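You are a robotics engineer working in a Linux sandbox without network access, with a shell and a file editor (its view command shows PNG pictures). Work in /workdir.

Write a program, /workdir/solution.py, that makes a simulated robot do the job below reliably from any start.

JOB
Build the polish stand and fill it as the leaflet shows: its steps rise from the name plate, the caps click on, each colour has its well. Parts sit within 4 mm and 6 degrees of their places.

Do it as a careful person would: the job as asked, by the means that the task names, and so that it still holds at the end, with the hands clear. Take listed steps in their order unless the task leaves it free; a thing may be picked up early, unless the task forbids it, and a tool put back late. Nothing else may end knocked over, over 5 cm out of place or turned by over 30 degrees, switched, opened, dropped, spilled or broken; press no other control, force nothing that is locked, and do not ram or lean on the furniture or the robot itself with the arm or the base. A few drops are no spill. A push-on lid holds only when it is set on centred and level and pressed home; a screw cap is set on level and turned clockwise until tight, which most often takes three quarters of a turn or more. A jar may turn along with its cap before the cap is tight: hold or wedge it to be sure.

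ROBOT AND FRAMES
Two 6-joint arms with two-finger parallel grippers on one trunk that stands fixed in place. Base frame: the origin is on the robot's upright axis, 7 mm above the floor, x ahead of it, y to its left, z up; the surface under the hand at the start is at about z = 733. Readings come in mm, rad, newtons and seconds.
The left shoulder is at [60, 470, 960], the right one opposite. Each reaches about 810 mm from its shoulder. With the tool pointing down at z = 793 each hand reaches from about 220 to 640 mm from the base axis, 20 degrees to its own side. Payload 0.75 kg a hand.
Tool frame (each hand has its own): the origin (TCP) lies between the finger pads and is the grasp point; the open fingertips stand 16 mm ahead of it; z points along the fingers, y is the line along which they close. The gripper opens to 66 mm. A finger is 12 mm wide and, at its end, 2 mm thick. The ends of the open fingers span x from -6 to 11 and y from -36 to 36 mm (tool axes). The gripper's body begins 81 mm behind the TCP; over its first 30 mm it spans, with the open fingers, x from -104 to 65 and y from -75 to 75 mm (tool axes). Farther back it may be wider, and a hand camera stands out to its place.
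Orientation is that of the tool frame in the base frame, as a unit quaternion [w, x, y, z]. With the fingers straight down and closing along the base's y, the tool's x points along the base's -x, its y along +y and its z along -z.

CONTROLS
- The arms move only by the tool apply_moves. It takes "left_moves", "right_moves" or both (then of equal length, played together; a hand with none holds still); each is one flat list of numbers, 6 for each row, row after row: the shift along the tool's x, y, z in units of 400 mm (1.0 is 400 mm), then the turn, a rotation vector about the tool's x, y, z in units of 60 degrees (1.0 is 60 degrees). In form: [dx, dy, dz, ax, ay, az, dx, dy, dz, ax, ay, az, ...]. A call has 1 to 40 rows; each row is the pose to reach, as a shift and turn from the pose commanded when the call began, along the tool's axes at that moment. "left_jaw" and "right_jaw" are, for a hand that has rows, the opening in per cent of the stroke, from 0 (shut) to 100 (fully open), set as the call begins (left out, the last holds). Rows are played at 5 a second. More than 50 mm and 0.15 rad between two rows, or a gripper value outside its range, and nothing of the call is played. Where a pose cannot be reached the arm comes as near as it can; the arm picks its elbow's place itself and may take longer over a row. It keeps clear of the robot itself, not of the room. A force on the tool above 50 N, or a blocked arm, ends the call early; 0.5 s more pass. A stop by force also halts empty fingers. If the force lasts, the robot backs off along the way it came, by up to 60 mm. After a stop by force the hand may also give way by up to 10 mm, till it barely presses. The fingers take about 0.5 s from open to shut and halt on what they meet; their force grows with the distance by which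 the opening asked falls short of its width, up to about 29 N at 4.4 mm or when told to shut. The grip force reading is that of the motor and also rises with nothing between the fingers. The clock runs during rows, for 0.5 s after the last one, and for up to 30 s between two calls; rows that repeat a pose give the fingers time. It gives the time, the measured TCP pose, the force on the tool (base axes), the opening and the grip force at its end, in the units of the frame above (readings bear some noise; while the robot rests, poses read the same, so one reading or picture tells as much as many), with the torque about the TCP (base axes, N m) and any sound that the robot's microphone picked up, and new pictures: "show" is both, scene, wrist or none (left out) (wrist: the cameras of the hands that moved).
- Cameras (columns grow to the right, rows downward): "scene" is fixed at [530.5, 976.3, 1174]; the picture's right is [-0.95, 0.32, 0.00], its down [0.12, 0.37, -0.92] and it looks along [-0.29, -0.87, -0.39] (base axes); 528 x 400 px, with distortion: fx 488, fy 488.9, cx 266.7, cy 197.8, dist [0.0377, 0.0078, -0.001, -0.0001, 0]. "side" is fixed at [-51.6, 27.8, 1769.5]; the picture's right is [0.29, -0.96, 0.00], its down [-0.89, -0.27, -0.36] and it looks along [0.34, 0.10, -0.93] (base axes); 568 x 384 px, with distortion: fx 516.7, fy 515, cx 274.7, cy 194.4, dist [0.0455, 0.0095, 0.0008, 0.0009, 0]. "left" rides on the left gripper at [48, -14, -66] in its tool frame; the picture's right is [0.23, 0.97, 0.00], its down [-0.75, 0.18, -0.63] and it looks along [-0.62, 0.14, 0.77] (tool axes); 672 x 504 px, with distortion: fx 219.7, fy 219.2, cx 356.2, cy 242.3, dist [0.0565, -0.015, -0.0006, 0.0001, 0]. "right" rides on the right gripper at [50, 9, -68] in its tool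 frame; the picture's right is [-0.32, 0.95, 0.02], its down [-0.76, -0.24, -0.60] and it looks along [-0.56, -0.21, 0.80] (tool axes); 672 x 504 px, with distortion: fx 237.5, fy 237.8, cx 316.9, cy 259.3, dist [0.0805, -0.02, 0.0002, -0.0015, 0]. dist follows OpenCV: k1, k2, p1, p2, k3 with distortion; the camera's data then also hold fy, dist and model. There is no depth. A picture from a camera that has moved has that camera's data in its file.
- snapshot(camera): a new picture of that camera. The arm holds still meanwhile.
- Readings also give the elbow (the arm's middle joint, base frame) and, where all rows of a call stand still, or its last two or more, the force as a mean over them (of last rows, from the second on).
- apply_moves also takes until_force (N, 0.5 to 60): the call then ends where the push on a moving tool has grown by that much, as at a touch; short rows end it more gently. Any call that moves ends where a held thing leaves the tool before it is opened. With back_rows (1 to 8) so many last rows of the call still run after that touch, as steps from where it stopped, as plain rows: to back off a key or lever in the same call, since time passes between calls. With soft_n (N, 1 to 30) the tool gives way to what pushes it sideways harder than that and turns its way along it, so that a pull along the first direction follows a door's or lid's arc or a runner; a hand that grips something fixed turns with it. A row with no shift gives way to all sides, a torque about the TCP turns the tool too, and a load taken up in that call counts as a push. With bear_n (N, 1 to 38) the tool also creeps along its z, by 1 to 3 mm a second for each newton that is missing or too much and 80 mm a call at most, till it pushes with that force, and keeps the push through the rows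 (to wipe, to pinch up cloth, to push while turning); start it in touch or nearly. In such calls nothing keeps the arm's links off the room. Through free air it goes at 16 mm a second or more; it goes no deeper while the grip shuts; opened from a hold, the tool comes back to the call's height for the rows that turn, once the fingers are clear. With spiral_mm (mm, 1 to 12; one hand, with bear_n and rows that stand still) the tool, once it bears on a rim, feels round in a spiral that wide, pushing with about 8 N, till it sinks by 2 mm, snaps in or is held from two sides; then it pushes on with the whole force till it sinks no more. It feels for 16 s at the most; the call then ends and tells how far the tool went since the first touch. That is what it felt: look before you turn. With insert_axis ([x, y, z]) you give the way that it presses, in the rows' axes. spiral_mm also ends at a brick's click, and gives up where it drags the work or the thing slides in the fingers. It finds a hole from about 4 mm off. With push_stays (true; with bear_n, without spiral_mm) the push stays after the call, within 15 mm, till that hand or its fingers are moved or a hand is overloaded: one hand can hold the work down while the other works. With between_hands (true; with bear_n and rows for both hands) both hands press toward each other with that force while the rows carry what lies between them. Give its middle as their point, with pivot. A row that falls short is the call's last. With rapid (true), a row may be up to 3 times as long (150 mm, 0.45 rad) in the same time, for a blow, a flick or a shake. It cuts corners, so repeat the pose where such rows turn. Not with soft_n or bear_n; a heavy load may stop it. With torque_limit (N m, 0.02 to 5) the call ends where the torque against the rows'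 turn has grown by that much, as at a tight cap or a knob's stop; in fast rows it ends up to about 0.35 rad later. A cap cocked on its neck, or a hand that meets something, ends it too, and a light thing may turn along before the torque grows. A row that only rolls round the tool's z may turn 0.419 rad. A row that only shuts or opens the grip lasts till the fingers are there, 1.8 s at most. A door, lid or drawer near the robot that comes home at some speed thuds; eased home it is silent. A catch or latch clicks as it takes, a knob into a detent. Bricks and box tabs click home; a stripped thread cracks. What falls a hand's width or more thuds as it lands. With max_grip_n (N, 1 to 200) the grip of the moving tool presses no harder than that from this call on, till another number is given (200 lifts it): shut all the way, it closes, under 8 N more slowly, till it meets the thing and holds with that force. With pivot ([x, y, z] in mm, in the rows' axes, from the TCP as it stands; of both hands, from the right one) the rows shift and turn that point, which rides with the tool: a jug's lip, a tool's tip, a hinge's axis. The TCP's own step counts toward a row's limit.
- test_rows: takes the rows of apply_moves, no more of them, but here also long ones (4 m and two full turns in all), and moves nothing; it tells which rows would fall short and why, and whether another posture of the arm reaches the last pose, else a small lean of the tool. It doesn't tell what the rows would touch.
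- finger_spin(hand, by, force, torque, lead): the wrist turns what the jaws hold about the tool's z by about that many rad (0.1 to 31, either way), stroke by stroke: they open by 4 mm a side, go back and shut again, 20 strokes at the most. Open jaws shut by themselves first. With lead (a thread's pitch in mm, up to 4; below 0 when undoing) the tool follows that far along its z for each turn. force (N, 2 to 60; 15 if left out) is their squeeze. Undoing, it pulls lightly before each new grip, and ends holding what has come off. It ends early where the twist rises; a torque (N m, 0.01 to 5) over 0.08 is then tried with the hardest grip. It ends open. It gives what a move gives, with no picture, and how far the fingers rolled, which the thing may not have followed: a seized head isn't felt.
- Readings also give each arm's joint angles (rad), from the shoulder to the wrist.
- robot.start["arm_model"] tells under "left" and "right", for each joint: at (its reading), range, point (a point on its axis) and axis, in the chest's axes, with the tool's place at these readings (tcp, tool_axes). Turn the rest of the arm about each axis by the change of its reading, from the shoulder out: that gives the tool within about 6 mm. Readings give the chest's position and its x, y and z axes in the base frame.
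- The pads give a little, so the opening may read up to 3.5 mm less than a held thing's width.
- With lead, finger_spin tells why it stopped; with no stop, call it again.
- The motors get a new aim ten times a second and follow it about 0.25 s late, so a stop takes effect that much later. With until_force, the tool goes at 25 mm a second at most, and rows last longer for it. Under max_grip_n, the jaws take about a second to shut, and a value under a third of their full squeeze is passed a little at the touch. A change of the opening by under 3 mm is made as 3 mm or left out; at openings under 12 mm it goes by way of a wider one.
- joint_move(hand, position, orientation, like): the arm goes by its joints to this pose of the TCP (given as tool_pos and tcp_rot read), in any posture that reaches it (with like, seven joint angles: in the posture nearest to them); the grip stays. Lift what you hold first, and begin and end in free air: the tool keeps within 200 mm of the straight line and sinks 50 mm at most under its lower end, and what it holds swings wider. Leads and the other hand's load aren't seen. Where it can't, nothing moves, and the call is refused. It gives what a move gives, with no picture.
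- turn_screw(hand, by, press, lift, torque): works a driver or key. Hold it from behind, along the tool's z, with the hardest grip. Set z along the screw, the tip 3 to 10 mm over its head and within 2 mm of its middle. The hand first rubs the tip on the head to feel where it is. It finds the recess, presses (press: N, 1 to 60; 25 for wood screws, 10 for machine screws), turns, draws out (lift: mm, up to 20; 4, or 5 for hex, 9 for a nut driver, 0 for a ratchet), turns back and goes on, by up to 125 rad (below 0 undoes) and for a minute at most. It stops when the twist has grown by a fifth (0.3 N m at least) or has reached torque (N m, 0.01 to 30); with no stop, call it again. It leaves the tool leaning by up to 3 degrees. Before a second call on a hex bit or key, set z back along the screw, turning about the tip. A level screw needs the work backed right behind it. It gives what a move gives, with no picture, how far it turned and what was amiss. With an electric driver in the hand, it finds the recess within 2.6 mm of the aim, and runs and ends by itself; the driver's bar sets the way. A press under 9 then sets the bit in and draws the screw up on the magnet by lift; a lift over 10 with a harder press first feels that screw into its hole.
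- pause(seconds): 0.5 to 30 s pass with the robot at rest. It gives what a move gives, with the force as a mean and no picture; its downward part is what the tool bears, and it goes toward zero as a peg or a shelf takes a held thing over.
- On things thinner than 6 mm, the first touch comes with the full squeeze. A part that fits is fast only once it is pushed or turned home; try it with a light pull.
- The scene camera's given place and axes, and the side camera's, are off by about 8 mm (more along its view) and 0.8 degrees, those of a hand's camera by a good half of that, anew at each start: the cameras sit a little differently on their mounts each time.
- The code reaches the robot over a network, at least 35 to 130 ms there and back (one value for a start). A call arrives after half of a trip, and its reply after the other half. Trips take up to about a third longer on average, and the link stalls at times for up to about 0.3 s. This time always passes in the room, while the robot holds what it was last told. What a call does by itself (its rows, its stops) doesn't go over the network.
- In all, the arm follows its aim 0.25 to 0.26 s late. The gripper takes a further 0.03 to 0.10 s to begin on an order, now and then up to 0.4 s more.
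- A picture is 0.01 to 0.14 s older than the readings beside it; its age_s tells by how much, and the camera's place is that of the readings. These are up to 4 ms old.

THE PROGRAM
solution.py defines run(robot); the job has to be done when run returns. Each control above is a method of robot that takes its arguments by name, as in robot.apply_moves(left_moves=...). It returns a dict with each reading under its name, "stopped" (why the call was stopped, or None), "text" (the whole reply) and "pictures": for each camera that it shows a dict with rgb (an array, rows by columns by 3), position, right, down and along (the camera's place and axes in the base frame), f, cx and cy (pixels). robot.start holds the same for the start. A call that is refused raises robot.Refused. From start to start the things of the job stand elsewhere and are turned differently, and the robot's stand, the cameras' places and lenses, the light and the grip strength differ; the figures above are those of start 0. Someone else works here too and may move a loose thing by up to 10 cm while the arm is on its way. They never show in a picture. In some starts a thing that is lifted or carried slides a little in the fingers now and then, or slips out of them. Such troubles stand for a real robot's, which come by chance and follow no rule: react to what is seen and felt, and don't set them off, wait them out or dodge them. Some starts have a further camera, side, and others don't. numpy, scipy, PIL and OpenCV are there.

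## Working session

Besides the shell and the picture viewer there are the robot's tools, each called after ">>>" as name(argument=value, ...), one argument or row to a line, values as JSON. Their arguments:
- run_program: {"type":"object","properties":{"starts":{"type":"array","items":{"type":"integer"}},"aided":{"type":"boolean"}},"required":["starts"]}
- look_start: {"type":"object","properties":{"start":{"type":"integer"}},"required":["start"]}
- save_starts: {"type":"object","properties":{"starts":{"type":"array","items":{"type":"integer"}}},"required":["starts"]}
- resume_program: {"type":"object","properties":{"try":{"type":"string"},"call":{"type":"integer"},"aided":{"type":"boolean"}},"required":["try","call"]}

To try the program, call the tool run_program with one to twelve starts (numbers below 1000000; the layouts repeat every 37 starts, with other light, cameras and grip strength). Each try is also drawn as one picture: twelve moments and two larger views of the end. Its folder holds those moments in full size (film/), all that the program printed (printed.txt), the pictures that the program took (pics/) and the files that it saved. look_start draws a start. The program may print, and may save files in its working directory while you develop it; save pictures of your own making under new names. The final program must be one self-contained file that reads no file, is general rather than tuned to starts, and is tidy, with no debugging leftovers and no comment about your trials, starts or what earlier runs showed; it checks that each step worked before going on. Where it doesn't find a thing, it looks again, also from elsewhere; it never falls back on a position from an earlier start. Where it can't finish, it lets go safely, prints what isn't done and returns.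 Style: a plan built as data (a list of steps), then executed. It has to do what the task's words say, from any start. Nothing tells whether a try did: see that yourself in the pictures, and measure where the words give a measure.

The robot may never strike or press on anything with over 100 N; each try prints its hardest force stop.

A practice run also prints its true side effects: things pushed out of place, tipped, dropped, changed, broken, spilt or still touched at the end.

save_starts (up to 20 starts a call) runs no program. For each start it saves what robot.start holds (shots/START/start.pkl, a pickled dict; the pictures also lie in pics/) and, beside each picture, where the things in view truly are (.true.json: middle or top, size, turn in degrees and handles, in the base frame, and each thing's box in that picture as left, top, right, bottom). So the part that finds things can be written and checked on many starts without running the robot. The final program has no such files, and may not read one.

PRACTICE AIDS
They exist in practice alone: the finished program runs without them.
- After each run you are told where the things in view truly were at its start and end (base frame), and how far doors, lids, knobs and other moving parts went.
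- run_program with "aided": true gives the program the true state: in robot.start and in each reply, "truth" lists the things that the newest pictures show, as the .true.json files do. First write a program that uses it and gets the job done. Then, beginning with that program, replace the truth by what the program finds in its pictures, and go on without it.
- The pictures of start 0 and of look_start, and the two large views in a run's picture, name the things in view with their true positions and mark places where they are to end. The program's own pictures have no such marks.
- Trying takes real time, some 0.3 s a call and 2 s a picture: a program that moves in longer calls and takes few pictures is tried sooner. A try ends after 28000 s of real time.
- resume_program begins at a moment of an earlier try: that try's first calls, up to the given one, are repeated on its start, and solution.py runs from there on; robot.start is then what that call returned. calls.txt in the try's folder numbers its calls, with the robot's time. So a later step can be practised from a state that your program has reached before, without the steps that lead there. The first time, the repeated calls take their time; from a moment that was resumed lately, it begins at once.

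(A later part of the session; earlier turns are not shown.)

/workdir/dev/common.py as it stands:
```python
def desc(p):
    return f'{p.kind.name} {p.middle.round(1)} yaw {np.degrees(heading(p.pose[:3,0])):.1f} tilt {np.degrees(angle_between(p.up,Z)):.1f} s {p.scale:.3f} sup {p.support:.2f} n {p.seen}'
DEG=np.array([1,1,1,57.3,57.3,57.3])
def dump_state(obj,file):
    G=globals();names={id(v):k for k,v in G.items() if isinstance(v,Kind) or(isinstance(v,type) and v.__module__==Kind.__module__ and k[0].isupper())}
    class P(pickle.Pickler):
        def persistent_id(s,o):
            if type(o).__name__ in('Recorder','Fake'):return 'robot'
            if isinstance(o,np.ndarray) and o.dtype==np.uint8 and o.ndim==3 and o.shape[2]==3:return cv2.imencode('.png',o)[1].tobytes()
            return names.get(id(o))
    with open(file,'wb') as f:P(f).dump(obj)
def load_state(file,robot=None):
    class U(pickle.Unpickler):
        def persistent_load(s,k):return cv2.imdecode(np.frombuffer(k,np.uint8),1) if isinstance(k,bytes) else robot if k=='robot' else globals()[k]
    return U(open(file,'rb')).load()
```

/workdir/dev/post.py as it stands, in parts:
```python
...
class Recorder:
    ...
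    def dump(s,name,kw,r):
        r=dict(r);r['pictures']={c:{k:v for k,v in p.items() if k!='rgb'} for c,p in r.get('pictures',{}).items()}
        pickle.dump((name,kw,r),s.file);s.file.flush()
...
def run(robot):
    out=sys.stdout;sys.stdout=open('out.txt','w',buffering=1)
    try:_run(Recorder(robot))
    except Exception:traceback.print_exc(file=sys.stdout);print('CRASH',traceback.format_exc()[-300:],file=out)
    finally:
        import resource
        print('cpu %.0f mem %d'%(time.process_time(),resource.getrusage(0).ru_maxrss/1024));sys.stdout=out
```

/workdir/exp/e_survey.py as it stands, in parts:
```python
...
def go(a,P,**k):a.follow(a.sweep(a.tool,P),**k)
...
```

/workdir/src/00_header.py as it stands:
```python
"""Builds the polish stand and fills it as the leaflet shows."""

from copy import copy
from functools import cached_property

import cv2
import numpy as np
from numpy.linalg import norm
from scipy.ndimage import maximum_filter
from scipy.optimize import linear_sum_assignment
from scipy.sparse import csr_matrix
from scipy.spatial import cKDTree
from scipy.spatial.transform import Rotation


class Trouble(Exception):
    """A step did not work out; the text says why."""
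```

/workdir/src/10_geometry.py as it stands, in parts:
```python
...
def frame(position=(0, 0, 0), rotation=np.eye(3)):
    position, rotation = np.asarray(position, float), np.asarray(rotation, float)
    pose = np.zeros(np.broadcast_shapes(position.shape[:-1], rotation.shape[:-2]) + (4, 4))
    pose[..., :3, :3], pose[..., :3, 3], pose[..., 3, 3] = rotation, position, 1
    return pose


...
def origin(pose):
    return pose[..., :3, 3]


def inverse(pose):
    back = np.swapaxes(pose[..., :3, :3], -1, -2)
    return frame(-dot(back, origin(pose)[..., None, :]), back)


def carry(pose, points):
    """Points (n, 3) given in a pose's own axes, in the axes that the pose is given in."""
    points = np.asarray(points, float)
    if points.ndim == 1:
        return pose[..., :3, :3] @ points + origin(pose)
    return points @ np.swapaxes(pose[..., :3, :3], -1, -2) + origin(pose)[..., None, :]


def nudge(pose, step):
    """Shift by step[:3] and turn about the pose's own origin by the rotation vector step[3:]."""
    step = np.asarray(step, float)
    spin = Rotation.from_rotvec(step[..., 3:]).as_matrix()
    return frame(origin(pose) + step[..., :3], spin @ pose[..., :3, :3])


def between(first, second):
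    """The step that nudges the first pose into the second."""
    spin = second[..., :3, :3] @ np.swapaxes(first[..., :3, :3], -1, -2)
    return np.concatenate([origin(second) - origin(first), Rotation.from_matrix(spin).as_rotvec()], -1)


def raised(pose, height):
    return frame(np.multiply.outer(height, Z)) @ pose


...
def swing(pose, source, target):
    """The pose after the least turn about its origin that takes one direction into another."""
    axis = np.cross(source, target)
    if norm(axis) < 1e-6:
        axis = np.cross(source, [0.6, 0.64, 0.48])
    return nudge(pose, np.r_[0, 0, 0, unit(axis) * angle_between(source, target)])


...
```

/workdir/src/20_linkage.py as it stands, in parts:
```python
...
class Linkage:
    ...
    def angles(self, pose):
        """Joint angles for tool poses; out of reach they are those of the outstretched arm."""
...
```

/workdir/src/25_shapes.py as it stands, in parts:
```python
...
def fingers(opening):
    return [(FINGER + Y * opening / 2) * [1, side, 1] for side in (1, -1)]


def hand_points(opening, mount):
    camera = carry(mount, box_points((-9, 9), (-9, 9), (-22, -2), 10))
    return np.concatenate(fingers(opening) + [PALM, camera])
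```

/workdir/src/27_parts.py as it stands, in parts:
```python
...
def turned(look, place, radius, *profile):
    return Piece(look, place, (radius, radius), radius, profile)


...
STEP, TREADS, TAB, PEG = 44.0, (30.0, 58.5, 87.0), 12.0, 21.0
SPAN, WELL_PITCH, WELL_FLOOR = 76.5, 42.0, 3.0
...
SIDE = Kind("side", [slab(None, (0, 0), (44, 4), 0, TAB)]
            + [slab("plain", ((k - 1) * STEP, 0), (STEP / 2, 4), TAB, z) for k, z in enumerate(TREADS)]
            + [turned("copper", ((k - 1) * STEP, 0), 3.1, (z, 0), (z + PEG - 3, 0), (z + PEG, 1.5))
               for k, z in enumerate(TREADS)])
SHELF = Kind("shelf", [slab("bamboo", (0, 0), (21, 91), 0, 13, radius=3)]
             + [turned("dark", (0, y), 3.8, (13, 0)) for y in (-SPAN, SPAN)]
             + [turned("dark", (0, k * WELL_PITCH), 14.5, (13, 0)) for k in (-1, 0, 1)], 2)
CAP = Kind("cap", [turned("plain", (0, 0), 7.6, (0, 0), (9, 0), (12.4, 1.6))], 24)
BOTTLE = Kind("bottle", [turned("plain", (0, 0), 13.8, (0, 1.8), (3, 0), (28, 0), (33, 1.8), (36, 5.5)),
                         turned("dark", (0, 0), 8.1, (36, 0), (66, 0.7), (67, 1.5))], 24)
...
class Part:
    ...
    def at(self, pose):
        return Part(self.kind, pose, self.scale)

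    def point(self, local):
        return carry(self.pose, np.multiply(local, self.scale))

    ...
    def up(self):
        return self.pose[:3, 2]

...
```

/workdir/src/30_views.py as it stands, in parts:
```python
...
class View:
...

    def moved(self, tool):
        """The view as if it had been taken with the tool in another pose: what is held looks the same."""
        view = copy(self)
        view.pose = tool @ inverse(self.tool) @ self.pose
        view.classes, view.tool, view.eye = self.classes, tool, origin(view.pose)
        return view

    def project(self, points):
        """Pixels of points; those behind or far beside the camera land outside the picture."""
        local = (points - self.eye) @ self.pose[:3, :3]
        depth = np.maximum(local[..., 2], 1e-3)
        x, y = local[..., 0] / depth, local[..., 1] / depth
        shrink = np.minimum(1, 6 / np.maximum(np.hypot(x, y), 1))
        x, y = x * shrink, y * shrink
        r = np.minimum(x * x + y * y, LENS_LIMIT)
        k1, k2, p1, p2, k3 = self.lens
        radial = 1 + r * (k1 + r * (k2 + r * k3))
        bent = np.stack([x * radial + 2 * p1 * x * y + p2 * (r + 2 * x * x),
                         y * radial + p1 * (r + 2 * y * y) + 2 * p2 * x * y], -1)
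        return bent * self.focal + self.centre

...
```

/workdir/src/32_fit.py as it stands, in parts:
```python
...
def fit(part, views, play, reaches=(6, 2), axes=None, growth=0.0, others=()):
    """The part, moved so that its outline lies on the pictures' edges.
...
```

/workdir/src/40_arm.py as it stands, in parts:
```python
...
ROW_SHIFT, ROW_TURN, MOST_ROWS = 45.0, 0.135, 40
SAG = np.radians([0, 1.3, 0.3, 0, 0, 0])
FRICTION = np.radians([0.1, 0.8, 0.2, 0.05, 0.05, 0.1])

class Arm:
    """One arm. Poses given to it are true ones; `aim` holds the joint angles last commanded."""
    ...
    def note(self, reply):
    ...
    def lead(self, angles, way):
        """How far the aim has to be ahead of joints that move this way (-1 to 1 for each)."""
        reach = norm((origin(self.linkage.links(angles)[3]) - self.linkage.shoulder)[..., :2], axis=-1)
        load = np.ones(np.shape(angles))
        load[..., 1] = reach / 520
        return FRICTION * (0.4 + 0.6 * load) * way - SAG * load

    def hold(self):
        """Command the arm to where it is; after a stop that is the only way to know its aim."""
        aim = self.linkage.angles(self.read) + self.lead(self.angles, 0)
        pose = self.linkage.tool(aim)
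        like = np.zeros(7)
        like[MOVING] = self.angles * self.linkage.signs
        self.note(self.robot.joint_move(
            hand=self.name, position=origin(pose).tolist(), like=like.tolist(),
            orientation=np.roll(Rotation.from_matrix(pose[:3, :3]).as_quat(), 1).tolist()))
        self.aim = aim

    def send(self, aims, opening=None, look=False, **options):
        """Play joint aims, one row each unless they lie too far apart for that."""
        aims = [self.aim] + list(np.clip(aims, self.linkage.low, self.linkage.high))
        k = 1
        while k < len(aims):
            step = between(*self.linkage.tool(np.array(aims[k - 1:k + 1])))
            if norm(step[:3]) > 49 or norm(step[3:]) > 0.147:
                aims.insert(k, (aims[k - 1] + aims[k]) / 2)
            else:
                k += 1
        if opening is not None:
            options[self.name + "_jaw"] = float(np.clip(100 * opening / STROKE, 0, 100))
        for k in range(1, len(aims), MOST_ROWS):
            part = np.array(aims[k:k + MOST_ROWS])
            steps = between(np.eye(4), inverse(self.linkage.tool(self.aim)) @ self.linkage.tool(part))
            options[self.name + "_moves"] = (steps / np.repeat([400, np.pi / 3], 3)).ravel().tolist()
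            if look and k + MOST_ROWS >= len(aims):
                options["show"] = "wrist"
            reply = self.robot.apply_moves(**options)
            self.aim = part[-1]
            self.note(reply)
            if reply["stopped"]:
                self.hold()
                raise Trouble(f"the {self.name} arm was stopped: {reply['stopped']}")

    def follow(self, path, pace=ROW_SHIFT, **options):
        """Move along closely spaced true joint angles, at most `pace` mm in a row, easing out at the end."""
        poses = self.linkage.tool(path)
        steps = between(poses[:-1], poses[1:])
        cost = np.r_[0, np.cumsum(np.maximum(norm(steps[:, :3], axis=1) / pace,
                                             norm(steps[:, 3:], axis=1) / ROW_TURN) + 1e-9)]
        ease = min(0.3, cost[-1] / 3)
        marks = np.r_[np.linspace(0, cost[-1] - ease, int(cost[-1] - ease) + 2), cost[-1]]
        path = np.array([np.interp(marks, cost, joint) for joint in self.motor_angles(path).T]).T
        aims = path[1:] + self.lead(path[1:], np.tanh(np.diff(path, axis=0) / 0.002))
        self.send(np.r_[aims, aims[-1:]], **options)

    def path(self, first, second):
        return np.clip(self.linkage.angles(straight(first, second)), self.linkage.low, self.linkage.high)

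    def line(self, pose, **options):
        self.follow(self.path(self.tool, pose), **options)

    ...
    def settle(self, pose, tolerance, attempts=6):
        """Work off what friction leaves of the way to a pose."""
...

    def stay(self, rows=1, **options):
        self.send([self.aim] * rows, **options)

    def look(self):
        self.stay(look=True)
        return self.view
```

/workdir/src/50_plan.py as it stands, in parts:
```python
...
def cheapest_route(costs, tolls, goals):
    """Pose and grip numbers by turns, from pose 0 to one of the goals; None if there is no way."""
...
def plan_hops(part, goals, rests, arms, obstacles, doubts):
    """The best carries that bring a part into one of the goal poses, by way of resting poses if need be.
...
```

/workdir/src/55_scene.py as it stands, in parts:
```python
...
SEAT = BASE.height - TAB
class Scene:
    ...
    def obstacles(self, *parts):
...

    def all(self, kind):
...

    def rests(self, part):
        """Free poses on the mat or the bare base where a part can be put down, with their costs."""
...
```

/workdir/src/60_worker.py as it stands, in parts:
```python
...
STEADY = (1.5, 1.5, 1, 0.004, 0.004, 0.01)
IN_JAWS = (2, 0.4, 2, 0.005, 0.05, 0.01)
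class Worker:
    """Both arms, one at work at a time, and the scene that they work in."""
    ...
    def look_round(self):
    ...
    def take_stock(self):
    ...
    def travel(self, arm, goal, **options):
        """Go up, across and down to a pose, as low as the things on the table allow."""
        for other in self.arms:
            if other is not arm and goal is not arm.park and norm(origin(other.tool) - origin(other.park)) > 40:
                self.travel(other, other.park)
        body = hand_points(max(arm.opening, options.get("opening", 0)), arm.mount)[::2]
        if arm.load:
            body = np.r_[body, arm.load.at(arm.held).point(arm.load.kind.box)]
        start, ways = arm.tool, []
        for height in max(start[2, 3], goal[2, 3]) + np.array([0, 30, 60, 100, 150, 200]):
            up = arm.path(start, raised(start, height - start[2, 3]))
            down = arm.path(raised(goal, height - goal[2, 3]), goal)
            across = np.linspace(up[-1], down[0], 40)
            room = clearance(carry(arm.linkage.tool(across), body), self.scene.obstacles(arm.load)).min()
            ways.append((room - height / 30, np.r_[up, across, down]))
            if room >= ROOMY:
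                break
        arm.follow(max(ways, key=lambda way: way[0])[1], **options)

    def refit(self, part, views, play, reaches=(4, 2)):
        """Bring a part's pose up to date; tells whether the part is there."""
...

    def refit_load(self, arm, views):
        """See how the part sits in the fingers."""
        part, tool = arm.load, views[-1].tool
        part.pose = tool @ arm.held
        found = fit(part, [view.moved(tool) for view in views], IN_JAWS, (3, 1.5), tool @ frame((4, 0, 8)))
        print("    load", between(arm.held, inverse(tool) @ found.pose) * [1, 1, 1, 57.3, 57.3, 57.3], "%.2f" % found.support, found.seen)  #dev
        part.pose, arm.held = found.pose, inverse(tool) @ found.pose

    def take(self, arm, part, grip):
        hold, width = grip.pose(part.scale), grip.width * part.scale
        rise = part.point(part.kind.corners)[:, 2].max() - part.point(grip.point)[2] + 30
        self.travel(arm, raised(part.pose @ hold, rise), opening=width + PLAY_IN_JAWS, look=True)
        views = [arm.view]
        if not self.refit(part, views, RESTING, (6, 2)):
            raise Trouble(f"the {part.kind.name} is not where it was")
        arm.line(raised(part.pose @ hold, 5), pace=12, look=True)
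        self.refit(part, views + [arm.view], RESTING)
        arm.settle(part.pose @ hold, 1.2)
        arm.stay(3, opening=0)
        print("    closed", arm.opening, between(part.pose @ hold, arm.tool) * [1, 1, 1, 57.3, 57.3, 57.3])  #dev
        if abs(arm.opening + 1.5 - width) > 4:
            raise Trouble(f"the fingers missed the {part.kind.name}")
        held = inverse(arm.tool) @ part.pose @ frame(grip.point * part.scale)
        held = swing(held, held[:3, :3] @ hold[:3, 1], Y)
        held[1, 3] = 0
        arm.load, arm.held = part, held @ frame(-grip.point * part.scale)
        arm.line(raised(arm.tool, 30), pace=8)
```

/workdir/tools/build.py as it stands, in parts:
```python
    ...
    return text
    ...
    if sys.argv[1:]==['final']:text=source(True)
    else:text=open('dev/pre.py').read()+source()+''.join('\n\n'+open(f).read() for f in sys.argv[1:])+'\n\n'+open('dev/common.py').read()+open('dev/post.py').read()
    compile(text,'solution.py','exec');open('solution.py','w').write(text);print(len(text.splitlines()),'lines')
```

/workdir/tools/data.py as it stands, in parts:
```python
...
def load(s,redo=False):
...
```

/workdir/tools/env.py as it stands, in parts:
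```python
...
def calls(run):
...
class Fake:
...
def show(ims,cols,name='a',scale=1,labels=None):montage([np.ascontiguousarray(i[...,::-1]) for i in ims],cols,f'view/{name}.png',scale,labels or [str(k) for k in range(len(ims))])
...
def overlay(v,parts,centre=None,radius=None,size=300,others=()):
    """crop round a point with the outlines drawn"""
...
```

```bash
cd /workdir; for s in 0 2; do echo == $s; sed -n '/HOP/,$p' runs/012_start$s/out.txt | grep -v '^  File\|^    [a-z_]*[.(]\|\^\^\|~~' | cut -c1-150; done; echo == 6;  sed -n '/HOP/,$p' runs/012_start6/out.txt | cut -c1-150 | head -36
```

```text
== 0
44 HOP left [ 8.  0. 48.] [ 0.  0. -1.] [353.13  81.53 745.41] True
    refit side [ 0.49  0.09 -0.47  0.17 -0.27 -0.11] 0.83 133
    refit side [-0.84  0.19  0.73  0.1   0.4   0.16] 0.80 291
      settle [-1.16  0.94 -5.01  0.12  0.61  0.23]
      settle [ 0.72 -0.29  0.62 -0.32 -0.21  0.01]
    closed 6.7 [-1.32 -0.18 -1.15  0.08  0.32 -0.01]
    load [-1.8  -0.84 -0.66 -0.15 -1.25  0.56] 0.82 149
    refit base [-0.15  0.27 -0.73  0.16  0.05 -0.05] 0.82 101
    load [ 0.31 -0.25 -0.04 -0.12  0.1   0.32] 0.84 224
    refit base [-0.11  0.29 -0.48  0.27  0.09 -0.01] 0.85 184
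      settle [-0.89 -0.65 -7.03  0.68  0.19  0.17]
      settle [ 1.   -1.82 -1.03 -0.21  0.05  0.06]
      settle [ 1.48 -0.41  4.48 -0.45 -0.2   0.75]
      settle [ 1.27 -0.29  4.17 -0.45 -0.19  0.63]
      settle [-1.27  0.3  -2.53  0.39  0.19 -1.2 ]
      settle [-1.09  0.27 -2.23  0.35  0.06  0.06]
   58 above off [ 0.76  0.22 14.03  0.1  -0.17 -0.06] F [-3.8  5.   3.1] open 6.7 []
   59 down off [ 1.14 -0.2  13.82 -0.02 -0.29  0.05] F [-3.1  5.3  8.7] open 6.7 []
   60 down off [ 2.08 -1.05 13.43 -0.24 -0.39 -0.19] F [-1.9  3.4 11.3] open 6.7 []
Traceback (most recent call last):
<run_path>.Trouble: the left arm was stopped: stopped in row 3 (left hand): it sank and bears again, or is held from two sides; the commanded pose is 
cpu 16 mem 225
== 2
44 HOP left [36.  0. 72.] [-0.5   0.   -0.87] [483.04 -87.59 767.76] False
    refit side [ 0.16 -0.08  0.02  0.1  -0.23  0.2 ] 0.82 106
    refit side [ 0.14 -0.22 -0.36  0.06 -0.23  0.02] 0.81 281
      settle [-0.79 -1.12 -5.8   0.08 -0.35 -0.3 ]
      settle [-0.57 -0.59 -0.65 -0.1  -0.06 -0.13]
    closed 6.8 [ 0.03 -0.29  0.27  0.15 -0.06 -0.08]
    load [-3.26 -0.32  0.6   0.08 -2.1   0.72] 0.63 274
    load [-2.22 -0.08 -0.13  0.09 -1.48  0.01] 0.76 391
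      settle [ 0.2  -0.62 -6.1  -0.92 -1.67 -0.47]
      settle [-1.48 -0.39  1.58 -0.27  0.16  0.18]
      settle [ 0.22 -0.22  1.69  0.39  0.06 -0.15]
      settle [ 1.06 -0.69  1.67 -0.1  -0.    0.25]
      settle [ 2.15 -0.02  0.05 -0.06 -0.4   0.21]
      settle [-0.63  0.31 -1.89  0.11  0.12 -0.31]
   58 above off [-0.28  0.53  1.49  0.06 -0.01 -0.19] F [-0.4 -1.2  3.1] open 6.8 []
   59 down off [ 0.1   1.14 -0.05  0.18 -0.01 -0.19] F [ 0.5 -1.9  5.1] open 6.8 []
   60 open off [-1.05  0.52 -0.99  0.06  0.23 -0.28] F [ 2.4 -4.5  4.7] open 17.8 []
    refit side [-0.35 -1.21 -0.25  0.38 -0.22  0.05] 0.72 104
61 HOP right [ 8.  0. 48.] [ 0.  0. -1.] [ 479.7  -124.76  755.37] True
    refit side [ 0.3   0.35 -0.27 -0.52 -0.13  0.08] 0.80 109
    refit side [ 0.17  0.27  0.46  0.12 -0.18 -0.08] 0.76 241
      settle [-0.44  0.58 -6.82  0.06 -0.35  0.14]
      settle [-0.48 -0.49 -0.77  0.08  0.01  0.19]
    closed 6.8 [ 0.33  0.48 -1.64  0.06 -0.31 -0.11]
    load [-2.16  1.05 -1.89  0.08 -1.18 -0.4 ] 0.46 214
    refit base [-0.48  0.11  0.24 -0.   -0.07 -0.06] 0.90 107
    load [ 0.63  0.21  3.29  0.17 -0.98 -1.23] 0.48 324
    refit base [ 0.02 -0.23  0.27 -0.03 -0.1  -0.02] 0.90 201
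      settle [-2.01  0.57 -2.37 -0.22 -1.01 -0.89]
      settle [ 0.13  0.59  2.99  0.02 -0.1  -0.91]
      settle [ 0.32  0.44  3.13  0.15  0.01 -0.78]
      settle [ 0.71  1.28 -2.    0.14 -0.03  1.59]
      settle [-0.84 -0.44 -2.24 -0.29  0.36  0.22]
      settle [ 0.08 -0.6  -1.19 -0.21  0.01 -0.13]
   76 above off [ 0.43  0.93 13.48  0.09  0.    0.25] F [-13.3 -11.9   0.8] open 6.8 []
   77 down off [ 1.4   1.99 13.04  0.32 -0.23  0.24] F [ 6.2  6.9 10.4] open 6.8 []
   78 down off [ 1.51  1.99 13.03  0.32 -0.34  0.24] F [-5.5 -6.1 10.4] open 6.8 []
Traceback (most recent call last):
<run_path>.Trouble: the right arm was stopped: stopped in row 3 (right hand): it sank and bears again, or is held from two sides; the commanded pose i
cpu 17 mem 224
== 6
44 HOP left [ 8.  0. 48.] [ 0.  0. -1.] [422.01  86.76 745.83] True
    refit side [ 0.21  0.58 -0.35  0.28 -0.04 -0.13] 0.86 130
    refit side [-0.03  0.05  0.03 -0.07  0.02  0.02] 0.83 284
      settle [ 0.64 -0.19 -5.47  0.06  0.09 -0.36]
      settle [ 0.81 -0.57  0.86 -0.18 -0.02  0.33]
    closed 6.7 [-0.62  0.17 -1.25  0.06 -0.1  -0.33]
    load [-1.56 -0.71  0.93  0.61 -1.33  0.46] 0.87 126
    refit base [-0.36  0.45 -0.89  0.17 -0.21 -0.07] 0.87 126
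    load [0.23 0.02 0.28 0.08 0.19 0.02] 0.86 188
    refit base [-0.01  0.01 -0.2   0.22 -0.06 -0.  ] 0.86 221
      settle [-1.18 -0.19 -9.04  0.13  0.13 -0.18]
      settle [-0.09  0.24 -1.15  0.24  0.24 -0.07]
      settle [ 0.58 -0.55  1.28  0.12  0.02  0.05]
      settle [ 0.58 -0.55  1.12 -0.11 -0.21  0.05]
      settle [-0.58  1.05 -1.11 -0.1  -0.1  -0.07]
      settle [-0.28  1.34 -1.21 -0.1  -0.1  -0.07]
   58 above off [-0.12 -0.19 11.81  0.11 -0.13 -0.39] F [ 14.1 -14.   -5.1] open 6.7 []
   59 down off [ 0.19  0.65  7.61 -0.23 -0.26 -0.5 ] F [ 2.4 -4.   1.8] open 6.7 []
   60 down off [ 0.81  0.13  6.63 -0.34 -0.38 -0.5 ] F [ 0.4 -2.1  4.7] open 6.7 []
   61 down off [ 0.2   0.59  3.71 -0.34 -0.38 -0.5 ] F [ 0.9 -2.6  4.1] open 6.7 []
   62 down off [-0.11  0.43  0.22 -0.45 -0.38 -0.5 ] F [ 1.3 -1.5  3.8] open 6.7 []
   63 down off [ 0.81 -0.08 -0.57 -0.56 -0.61 -0.5 ] F [ 1.4 -2.5  9.3] open 6.7 []
   64 down off [ 0.92 -0.49 -0.66 -0.68 -0.61 -0.5 ] F [-2.   1.9 12.8] open 6.7 []
   65 press off [ 1.23 -0.69 -0.76 -0.79 -0.73 -0.5 ] F [-4.4  4.4 18.2] open 6.7 []
   66 press off [ 1.93 -0.41 -2.56 -0.68 -0.84 -0.38] F [-9.7  8.8 18.6] open 7.0 []
   67 press off [ 2.83 -0.56 -5.98 -0.67 -1.06 -0.38] F [-5.7  5.8 18.2] open 7.0 []
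   68 open off [ 1.8   0.25 -6.2  -0.45 -0.83 -0.49] F [-6.9  6.8 -0.3] open 17.7 []
    refit side [ 0.1  -0.83  0.09 -0.43  0.04  0.05] 0.82 145
69 HOP left [ 8.  0. 48.] [ 0.  0. -1.] [424.32 236.21 745.86] True
    refit side [ 0.27  0.28 -0.34 -0.09  0.15 -0.03] 0.87 132
    refit side [ 0.34 -0.14 -0.25 -0.07 -0.14  0.03] 0.86 289
      settle [-0.45 -0.45 -7.51 -0.11  0.06 -0.03]
      settle [ 0.4   0.53  0.32  0.11 -0.17  0.08]
    closed 6.7 [-0.5  -0.25 -1.13 -0.    0.17  0.03]
    load [-0.06  0.19  1.01  0.18  0.02  0.27] 0.80 120
    refit base [-0.11 -0.28  0.1   0.07 -0.01  0.1 ] 0.58 89
```

```bash
cd /workdir
cat >> tools/env.py <<'E'
def aims(run):
    """per call: (n, arm name, aim angles, measured angles, rows, options)"""
    C=calls(run);A={n:Arm(Fake(C),n) for n in('left','right')};P={};out=[]
    for i,(f,kw,r) in enumerate(C):
        if f=='joint_move':n=kw['hand'];P[n]=frame(kw['position'],Rotation.from_quat(np.roll(kw['orientation'],-1)).as_matrix());m=[]
        elif f=='apply_moves':
            n='left' if 'left_moves' in kw else 'right';m=np.reshape(kw[n+'_moves'],(-1,6))*np.repeat([400,np.pi/3],3);P[n]=P[n]@nudge(np.eye(4),m[-1])
        else:continue
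        a=A[n];a.note(dict(r,pictures={}));out.append((i,n,a.linkage.angles(P[n]),a.linkage.angles(a.read),len(m),r))
    return out
E
./py - <<'E'
from env import *
for s,lo,hi in((0,45,60),(2,69,78),(6,51,64)):
    prev=None;print(s)
    for i,n,aim,q,rows,r in aims(f'012_start{s}'):
        if lo<=i<=hi:print(i,rows,'daim',np.degrees(aim-prev[0]),'dq',np.degrees(q-prev[1]),'lag',np.degrees(aim-q))
        prev=aim,q
print(calls('012_start0')[62][2]['text'],calls('012_start0')[61][2]['time_s'])
E
```

```text
0
45 10 daim [-30.32  21.94  11.26  -2.78 -32.59 -34.05] dq [-30.17  21.48  10.76  -2.46 -32.46 -33.74] lag [ 0.04 -0.01 -0.07 -0.03 -0.21 -0.01]
46 9 daim [ -0.16  11.36   4.74   0.42 -16.32  -0.36] dq [ -0.24  11.49   4.71   0.53 -16.49  -0.53] lag [ 0.11 -0.14 -0.04 -0.14 -0.04  0.15]
47 1 daim [ 0.16  0.85  0.01 -0.33 -0.27  0.2 ] dq [ 0.05  1.   -0.07 -0.09 -0.01 -0.1 ] lag [ 0.23 -0.29  0.04 -0.38 -0.3   0.45]
48 3 daim [0. 0. 0. 0. 0. 0.] dq [ 0.03  0.03  0.1  -0.4  -0.15  0.34] lag [ 0.2  -0.32 -0.06  0.02 -0.15  0.11]
49 6 daim [-0.2  -5.64 -1.4  -0.01  5.71 -0.12] dq [ 0.03 -4.67 -0.44 -0.11  5.09 -0.05] lag [-0.02 -1.3  -1.01  0.12  0.48  0.05]
50 1 daim [0. 0. 0. 0. 0. 0.] dq [0. 0. 0. 0. 0. 0.] lag [-0.02 -1.3  -1.01  0.12  0.48  0.05]
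51 27 daim [-21.35  23.32 -40.11   0.54  17.38 158.45] dq [-21.36  22.21 -40.83   0.6   17.96 158.45] lag [-0.01 -0.18 -0.29  0.06 -0.1   0.04]
52 5 daim [-0.53  1.61  0.92  1.4  -3.08 -1.77] dq [-0.33  1.62  0.98  1.2  -3.27 -1.52] lag [-0.21 -0.19 -0.35  0.26  0.08 -0.21]
53 1 daim [-0.24  1.07 -0.58  0.31  0.04 -0.57] dq [-0.27  0.72 -0.03  0.5   0.12 -0.63] lag [-0.18  0.16 -0.91  0.07  0.   -0.15]
54 1 daim [ 0.1   0.37 -0.47 -0.3  -0.05  0.19] dq [-0.12  0.88 -0.45 -0.06 -0.11  0.6 ] lag [ 0.05 -0.35 -0.93 -0.16  0.07 -0.56]
55 1 daim [ 0.19 -2.03  0.08 -0.14  0.04 -0.52] dq [ 0.01  0.   -0.07 -0.    0.07 -0.1 ] lag [ 0.22 -2.38 -0.78 -0.3   0.04 -0.98]
56 1 daim [ 0.15 -0.53  0.47 -0.14 -0.04 -0.41] dq [ 0.27 -0.83  0.09 -0.2  -0.12 -1.47] lag [ 0.1  -2.08 -0.4  -0.24  0.12  0.08]
57 1 daim [-0.28  1.8  -0.12  0.3   0.18  1.02] dq [ 0.02  0.05 -0.03 -0.11  0.05  1.34] lag [-0.2  -0.33 -0.49  0.17  0.24 -0.24]
58 1 daim [-0.15  0.25  0.04  0.19  0.04 -0.3 ] dq [-0.17  0.26 -0.12  0.41  0.16 -0.38] lag [-0.18 -0.33 -0.32 -0.05  0.12 -0.17]
59 1 daim [ 0.    0.3   0.22 -0.   -0.55  0.01] dq [-0.01 -0.    0.05  0.03 -0.21 -0.14] lag [-0.17 -0.03 -0.15 -0.08 -0.23 -0.02]
60 1 daim [ 0.    0.3   0.1  -0.   -0.4   0.01] dq [ 0.06  0.06 -0.03 -0.04 -0.28  0.31] lag [-0.23  0.21 -0.02 -0.04 -0.34 -0.33]
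2
69 33 daim [  -3.65   -3.36   11.16    0.73   -5.14 -213.92] dq [  -3.5    -5.08    9.78    0.65   -4.38 -213.85] lag [-0.18 -0.51 -0.01  0.16 -0.14 -0.07]
70 5 daim [ 0.41  0.79  1.93 -1.02 -3.7   1.25] dq [ 0.2   0.85  1.95 -0.9  -3.59  1.46] lag [ 0.04 -0.57 -0.03  0.04 -0.25 -0.28]
71 1 daim [ 0.53 -1.94  1.49 -1.06 -1.5   2.18] dq [ 0.42 -0.39  1.86 -0.83 -2.01  0.72] lag [ 0.16 -2.12 -0.4  -0.18  0.27  1.18]
72 1 daim [ 0.07 -0.14 -0.39 -0.08  0.46  0.97] dq [ 0.09  0.01  0.02 -0.18 -0.01  0.27] lag [ 0.14 -2.27 -0.8  -0.08  0.74  1.88]
73 1 daim [-0.05 -0.16 -0.33  0.2   0.45  0.69] dq [-0.04 -0.52 -0.03 -0.02  0.65  2.34] lag [ 0.12 -1.91 -1.09  0.14  0.55  0.24]
74 1 daim [ 0.    1.49 -0.14  0.14 -0.97 -1.94] dq [-0.    0.02 -0.08  0.11 -0.56 -1.41] lag [ 0.12 -0.44 -1.15  0.17  0.14 -0.29]
75 1 daim [ 0.01  0.31 -0.16  0.04  0.3  -0.24] dq [ 0.01  0.19 -0.15  0.18  0.28 -0.41] lag [ 0.12 -0.32 -1.16  0.03  0.16 -0.13]
76 1 daim [ 0.    0.15 -0.03 -0.22  0.05  0.38] dq [ 0.01  0.27 -0.27 -0.09  0.08 -0.08] lag [ 0.12 -0.44 -0.93 -0.11  0.13  0.33]
77 1 daim [-0.    0.24  0.8  -0.01 -0.55  0.03] dq [ 0.01  0.04  0.02 -0.   -0.38  0.02] lag [ 0.11 -0.23 -0.15 -0.12 -0.04  0.34]
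78 1 daim [ 0.    0.25  0.14 -0.01 -0.38  0.03] dq [ 0.03 -0.06  0.13 -0.09 -0.14  0.07] lag [ 0.08  0.08 -0.13 -0.04 -0.28  0.3 ]
6
51 27 daim [-20.51  22.4  -40.17  -0.06  19.59 159.26] dq [-20.55  21.33 -41.21  -0.13  20.41 159.17] lag [ 0.13 -0.6   0.11 -0.05 -0.32  0.26]
52 4 daim [-0.33 -0.1   2.84  0.91 -4.58 -1.13] dq [-0.1   0.04  2.61  0.83 -4.16 -0.9 ] lag [-0.1  -0.74  0.35  0.03 -0.74  0.03]
53 1 daim [-0.11  0.86  0.37  0.   -0.98  0.08] dq [-0.12  0.49  0.71  0.02 -1.36 -0.03] lag [-0.09 -0.37  0.01  0.01 -0.36  0.14]
54 1 daim [ 0.03  0.3  -0.79 -0.02  0.77  0.09] dq [ 0.04  0.17  0.17 -0.09 -0.1   0.19] lag [-0.1  -0.25 -0.96  0.09  0.52  0.04]
55 1 daim [-0.02  0.11 -0.49  0.08  0.48 -0.18] dq [ 0.    0.21 -0.44 -0.01  0.56  0.02] lag [-0.12 -0.34 -1.    0.18  0.44 -0.15]
56 1 daim [-0.03 -1.22 -0.05  0.09 -0.36 -0.11] dq [-0.06  0.15 -0.74  0.08  0.52 -0.2 ] lag [-0.09 -1.71 -0.31  0.19 -0.44 -0.07]
57 1 daim [ 0.08 -0.49  0.86  0.01 -0.6   0.17] dq [-0.05 -0.01 -0.01 -0.    0.02 -0.05] lag [ 0.03 -2.19  0.56  0.2  -1.05  0.15]
58 1 daim [ 0.11 -0.23  0.69  0.01 -0.61  0.13] dq [-0.04 -0.07  0.73  0.19 -0.83  0.32] lag [ 0.18 -2.35  0.51  0.02 -0.84 -0.05]
59 1 daim [-0.    1.93  0.1   0.   -0.37 -0.01] dq [ 0.16  0.01  0.85 -0.16 -1.2   0.32] lag [ 0.01 -0.44 -0.24  0.18 -0.01 -0.38]
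60 1 daim [ 0.    0.28  0.15  0.   -0.4  -0.01] dq [ 0.01  0.11  0.    0.01 -0.27  0.  ] lag [ 0.01 -0.26 -0.09  0.18 -0.14 -0.39]
61 1 daim [ 0.    0.28  0.09  0.   -0.37 -0.01] dq [-0.01  0.12  0.38  0.   -0.5  -0.02] lag [ 0.02 -0.1  -0.38  0.18 -0.01 -0.38]
62 1 daim [-0.    0.29  0.22  0.   -0.4  -0.01] dq [ 0.01  0.24  0.28 -0.08 -0.6   0.03] lag [ 0.01 -0.05 -0.44  0.26  0.2  -0.42]
63 1 daim [ 0.    0.29  0.23  0.   -0.6  -0.01] dq [-0.01  0.07  0.05  0.1  -0.35 -0.06] lag [ 0.02  0.17 -0.25  0.17 -0.05 -0.37]
64 1 daim [ 0.    0.29  0.13  0.   -0.36 -0.01] dq [ 0.02  0.01  0.   -0.09 -0.1   0.05] lag [ 0.    0.46 -0.12  0.26 -0.32 -0.43]
time_s: 154.4
left_tool_pos: [353.0, 84.3, 799.0]
left_tcp_rot: [0.004, 0.999, 0.048, -0.004]
left_force: [-1.3, 2.2, 2.3]
left_mean force: [0.49, 0.54, 9.96]
left_torque: [-0.29, 0.12, 0.0]
left_opening: 6.7
left_gripper_force: 29.0
left_joint angles: [0.916, 0.661, 0.0, 1.478, 0.012, 1.002, -2.136]
left_elbow: [201.2, 285.9, 1159.9]
right_tool_pos: [330.1, -471.2, 1057.9]
right_tcp_rot: [-0.004, -0.001, 1.0, -0.002]
right_force: [4.2, 1.3, 2.9]
right_mean force: [-2.8, -0.39, -2.08]
right_torque: [-0.1, 0.28, 0.02]
right_opening: 65.9
right_gripper_force: 0.0
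right_joint angles: [-0.002, -0.286, 0.0, 1.881, -0.003, 1.559, -0.005]
right_elbow: [32.0, -470.0, 1265.1]
left joints allow a turn about the tool's z of: [0.873, -5.061]
the left tool went since the first touch: [-6.3, 3.1, -11.1]
chest position: [0.1, 0.0, 960.2]
chest axes: [[1.0, 0.0, 0.0001], [0.0, 1.0, 0.0], [-0.0001, 0.0, 1.0]]
stopped in row 3 (left hand): it sank and bears again, or is held from two sides; the commanded pose is now the measured one 148.1
```

```bash
cd /workdir && cat >> tools/env.py <<'E'
def replay(run,state=None):
    """worker from the run's last state, and views by call number"""
    state=state or sorted(glob.glob(f'runs/{run}/state_*.pkl'),key=os.path.getmtime)[-1]
    w=load_state(state);C=calls(run);V={}
    for i,(_,kw,r) in enumerate(C):
        for a in w.arms:
            if i and a.name in r['pictures']:V[i]=(a,r)
    class L(dict):
        def __getitem__(s,i):a,r=dict.__getitem__(s,i);a.note(r);return a.view
    return w,L(V),C
E
./py - <<'E'
from env import *
ims=[];L=[]
for s,ks in((0,(46,50,52)),(2,(63,68,70))):
    w,V,C=replay(f'012_start{s}');print(list(V)[36:])
    for k in ks:
        k=min(V,key=lambda i:abs(i-k));v=V[k];ims.append(overlay(v,[],carry(v.tool,[4,0,25]),75,560));L.append(f'{s} {k}')
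show(ims,3,labels=L)
E
```

```text
[45, 46, 50, 51, 52, 61]
[45, 46, 50, 51, 52, 60, 61, 63, 64, 68, 69, 70, 79]
```

View /workdir/view/a.png

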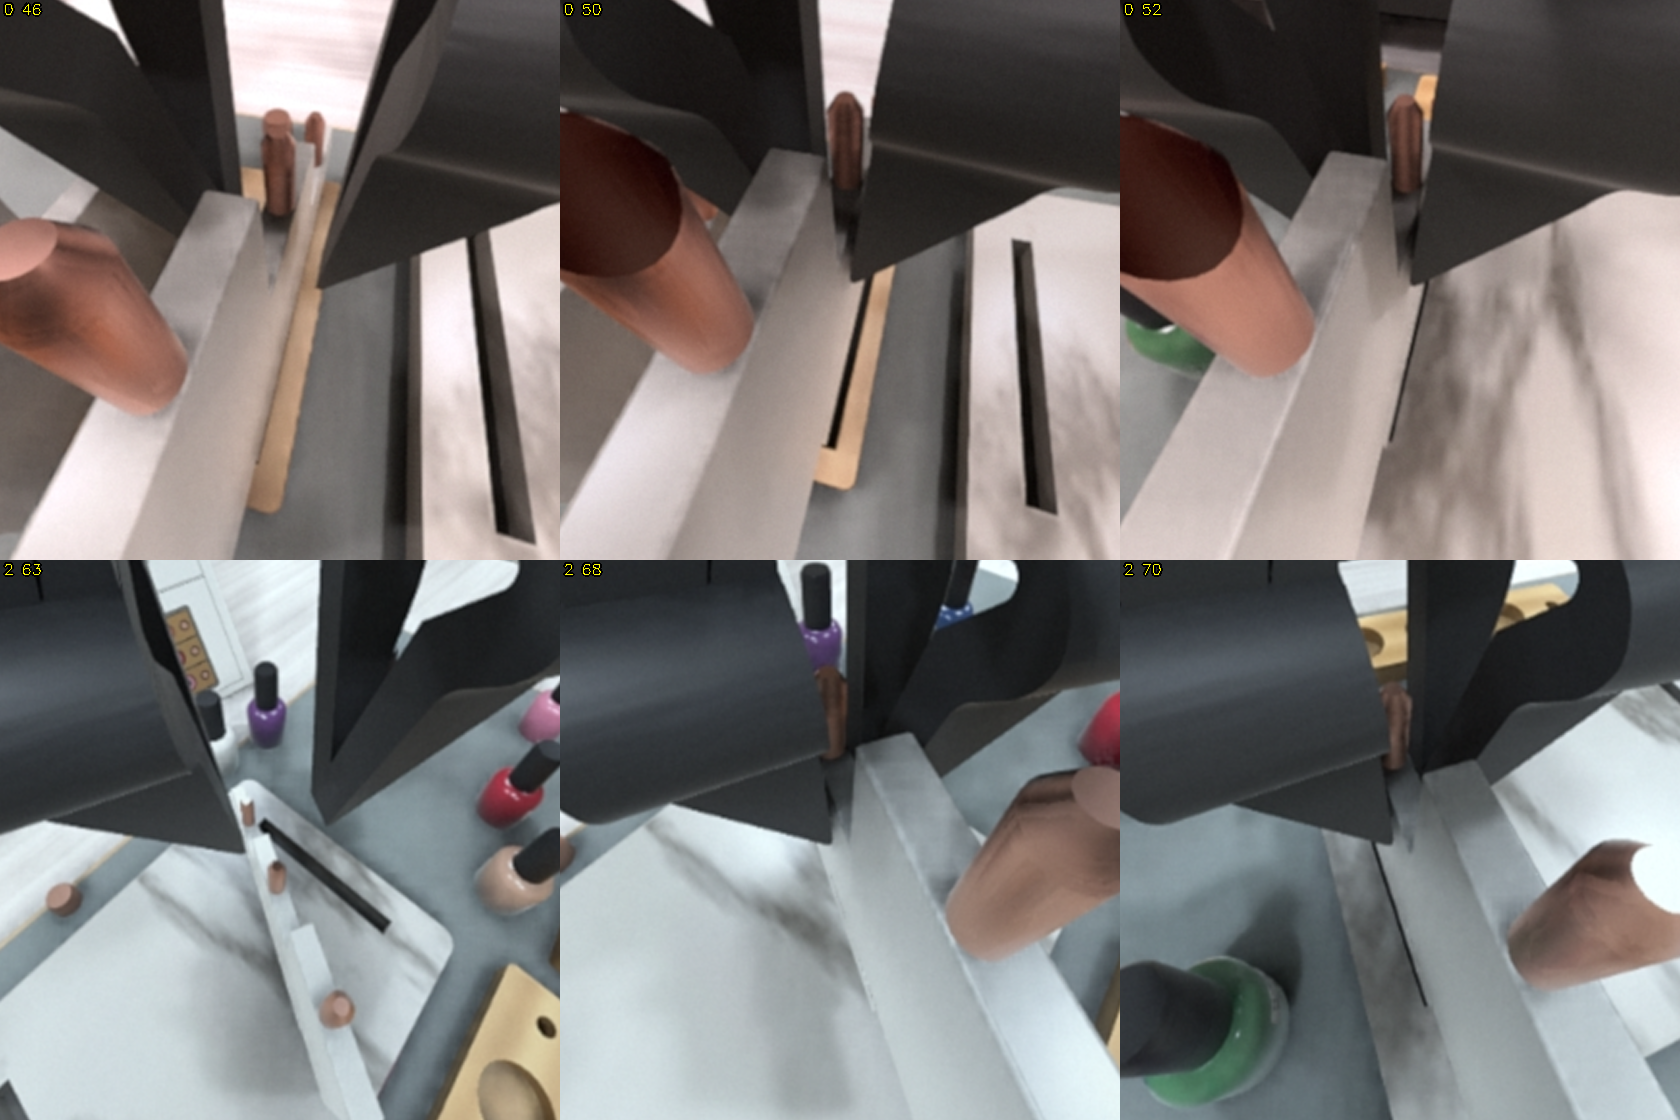

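```bash
cd /workdir && python - <<'E'
p='src/40_arm.py';s=open(p).read()
s=s.replace("SAG = np.radians([0, 1.3, 0.3, 0, 0, 0])\nFRICTION = np.radians([0.1, 0.8, 0.2, 0.05, 0.05, 0.1])","SAG = np.radians([0, 1.25, 0.45, 0, -0.05, 0])\nFRICTION = np.radians([0.12, 0.9, 0.45, 0.15, 0.35, 0.2])\nTURNING_ROUND = 0.001")
s=s.replace('''        aims = path[1:] + self.lead(path[1:], np.tanh(np.diff(path, axis=0) / 0.002))
        self.send(np.r_[aims, aims[-1:]], **options)''','''        trail, aims = path[0], []
        for angles in path[1:]:
            trail = np.clip(trail, angles - TURNING_ROUND, angles + TURNING_ROUND)
            aims.append(angles + self.lead(angles, (angles - trail) / TURNING_ROUND))
        self.send(aims + aims[-1:], **options)
        LAGS.append((self.robot.n, self.name, path[-1], (path[-1] - trail) / TURNING_ROUND, self.aim, self.linkage.angles(self.read), path[-1] - path[-3 if len(path) > 2 else 0], self.load and self.load.kind.name))  #dev''')
s=s.replace('''            if reply["stopped"]:
                self.hold()
                raise''','''            if reply["stopped"] or "bear_n" in options:
                self.aim, self.astray = self.linkage.angles(self.read), True
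            if reply["stopped"] and "bear_n" not in options:
                raise''')
s=s.replace("        self.aim = aim\n\n","        self.aim, self.astray = aim, False\n\n")
s=s.replace('''    def stay(self''','''    def ease(self):
        """Take the strain off the joints, so that the hand stays put when it lets go."""
        self.send([self.linkage.angles(self.read) + self.lead(self.angles, 0)])

    def bear(self, force, **options):
        """Press straight down."""
        self.stay(3, bear_n=force, insert_axis=(-Z @ self.tool[:3, :3]).tolist(), **options)

    def stay(self''')
open(p,'w').write(s)
p='src/30_views.py';s=open(p).read();a=s.index('    def moved(');b=s.index('    def project(');open(p,'w').write(s[:a]+s[b:])
p='src/00_header.py';s=open(p).read().replace("from copy import copy\n","");open(p,'w').write(s)
p='dev/pre.py';open(p,'a').write('LAGS=[]\n')
p='dev/post.py';s=open(p).read().replace("        import resource\n","        import resource;pickle.dump(LAGS,open('lags.pkl','wb'))\n");open(p,'w').write(s)

p='src/55_scene.py';s=open(p).read()
s+='''

class Place:
    """Where a part goes: on points of the parts that carry it, sinking by `entry` once it has met them."""

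    def __init__(self, base, anchors, entry):
        self.base, self.anchors, self.entry = base, anchors, entry * base.scale

    @property
    def pose(self):
        points = np.array([part.point(local) for part, local in self.anchors])
        pose = frame(points.mean(0), self.base.pose[:3, :3])
        return swing(pose, pose[:3, 1], points[0] - points[1]) if len(points) == 2 else pose
'''
open(p,'w').write(s)

p='src/60_worker.py';s=open(p).read()
a=s.index('    def refit_load(');b=s.index('    def take(')
s=s[:a]+'''    def refit_load(self, arm):
        """See how the part sits in the fingers."""
        part, tool = arm.load, arm.view.tool
        found = fit(part.at(tool @ arm.held), [arm.view], IN_JAWS, (5, 2.5, 1.5), tool @ frame((4, 0, 8)))
        print("    load", between(arm.held, inverse(tool) @ found.pose) * [1, 1, 1, 57.3, 57.3, 57.3], "%.2f" % found.support, found.seen)  #dev
        part.pose, arm.held = found.pose, inverse(tool) @ found.pose

'''+s[b:]
s=s.replace('''        arm.settle(part.pose @ hold, 1.2)
''','''        arm.line(part.pose @ hold, pace=3)
''').replace("arm.line(raised(part.pose @ hold, 5), pace=12, look=True)","arm.line(raised(part.pose @ hold, 8), pace=12, look=True)")
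s=s.replace('''        body = hand_points(max(''','''        if arm.astray:
            arm.hold()
        body = hand_points(max(''')
open(p,'w').write(s)
E
cat > exp/e_build.py <<'E'
def log(a,tag,T):
    P=a.tool@a.held;print('  ',a.robot.n,tag,'off',between(T,P)*DEG,'F',a.force,'open',a.opening,[l for l in a.text.splitlines() if not l.startswith(('left_','right_','time','chest','left joints','right joints'))]);return P[2,3]-T[2,3]
def move(w,L,place):
    S=w.scene;p=None
    for _ in range(4):
        c=[]
        for q in [p] if p else L:
            H=plan_hops(q,[(place.pose,0)],S.rests(q),w.arms,S.obstacles(q),lambda a,t:0)
            if H:c.append((cheapest_route.total,q,H[0]))
        _,p,h=min(c,key=lambda x:x[0]);a=h.arm
        print(a.robot.n,'HOP',p.kind.name,a.name,h.grip.point,h.grip.turned[:3,2],origin(h.end),h.last)
        spin=inverse(place.pose)@h.end;goal=(lambda:place.pose@spin) if h.last else (lambda:h.end);entry=place.entry*h.last
        over=lambda z:raised(goal(),z)@inverse(a.held)
        def see():
            w.refit_load(a)
            for o,_ in place.anchors*h.last:w.refit(o,[a.view],STEADY)
        p.pose=h.start;w.take(a,p,h.grip)
        w.travel(a,over(entry+25),look=True);see()
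        a.line(over(entry+7),pace=6,look=True);see()
        if not h.last:a.line(over(-1.5),pace=3);log(a,'down',goal())
        elif p.kind is CAP:
            for z in np.arange(entry+1,-14,-3):
                a.line(over(z),pace=3);log(a,'to %.0f'%z,goal())
                if abs(z)<1.6:a.look()
            a.bear(15,spiral_mm=3);log(a,'spiral',goal())
        else:
            a.line(over(entry+2),pace=3);log(a,'above',goal())
            a.line(over(entry-7),pace=3)
            if log(a,'in',goal())>entry-3.5:a.look();a.bear(6,spiral_mm=4);log(a,'spiral',goal())
            a.line(over(-3),pace=4);log(a,'down',goal())
        a.ease();a.stay(2,opening=h.grip.width+12,look=True);log(a,'open',goal());p.pose=place.pose if h.last else h.end;a.load=None;V=[a.view]
        a.line(raised(a.tool,70 if p.kind is SIDE else 35),pace=12,look=True);w.refit(p,V+[a.view],(3,3,3,.05,.05,.05))
        if h.last:break
    L.remove(p);return p
def run(robot):
    w=Worker(robot);w.look_round();w.take_stock();S=w.scene;b=S.base
    L=S.all(SIDE);w.sides=[move(w,L,Place(b,[(b,(0,y,SEAT))],TAB)) for y in(-SPAN,SPAN)][::-1]
    dump_state(w,f'state_{robot.n}.pkl')
    L=S.all(SHELF);w.shelves=[move(w,L,Place(b,[(s,((k-1)*STEP,0,TREADS[k])) for s in w.sides],PEG)) for k in range(3)]
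    dump_state(w,f'state_{robot.n}.pkl')
    L=S.all(CAP)
    for k in(2,0):move(w,L,Place(b,[(w.sides[0],((k-1)*STEP,0,TREADS[k]+13))],PEG-13))
    L=[p for p in S.all(BOTTLE) if p.up[2]>.9]
    for y in(-1,0):move(w,L,Place(b,[(w.shelves[2],(0,y*WELL_PITCH,WELL_FLOOR))],13-WELL_FLOOR))
    dump_state(w,f'state_{robot.n}.pkl')
E
python tools/build.py exp/e_build.py
```

```text
1502 lines
```

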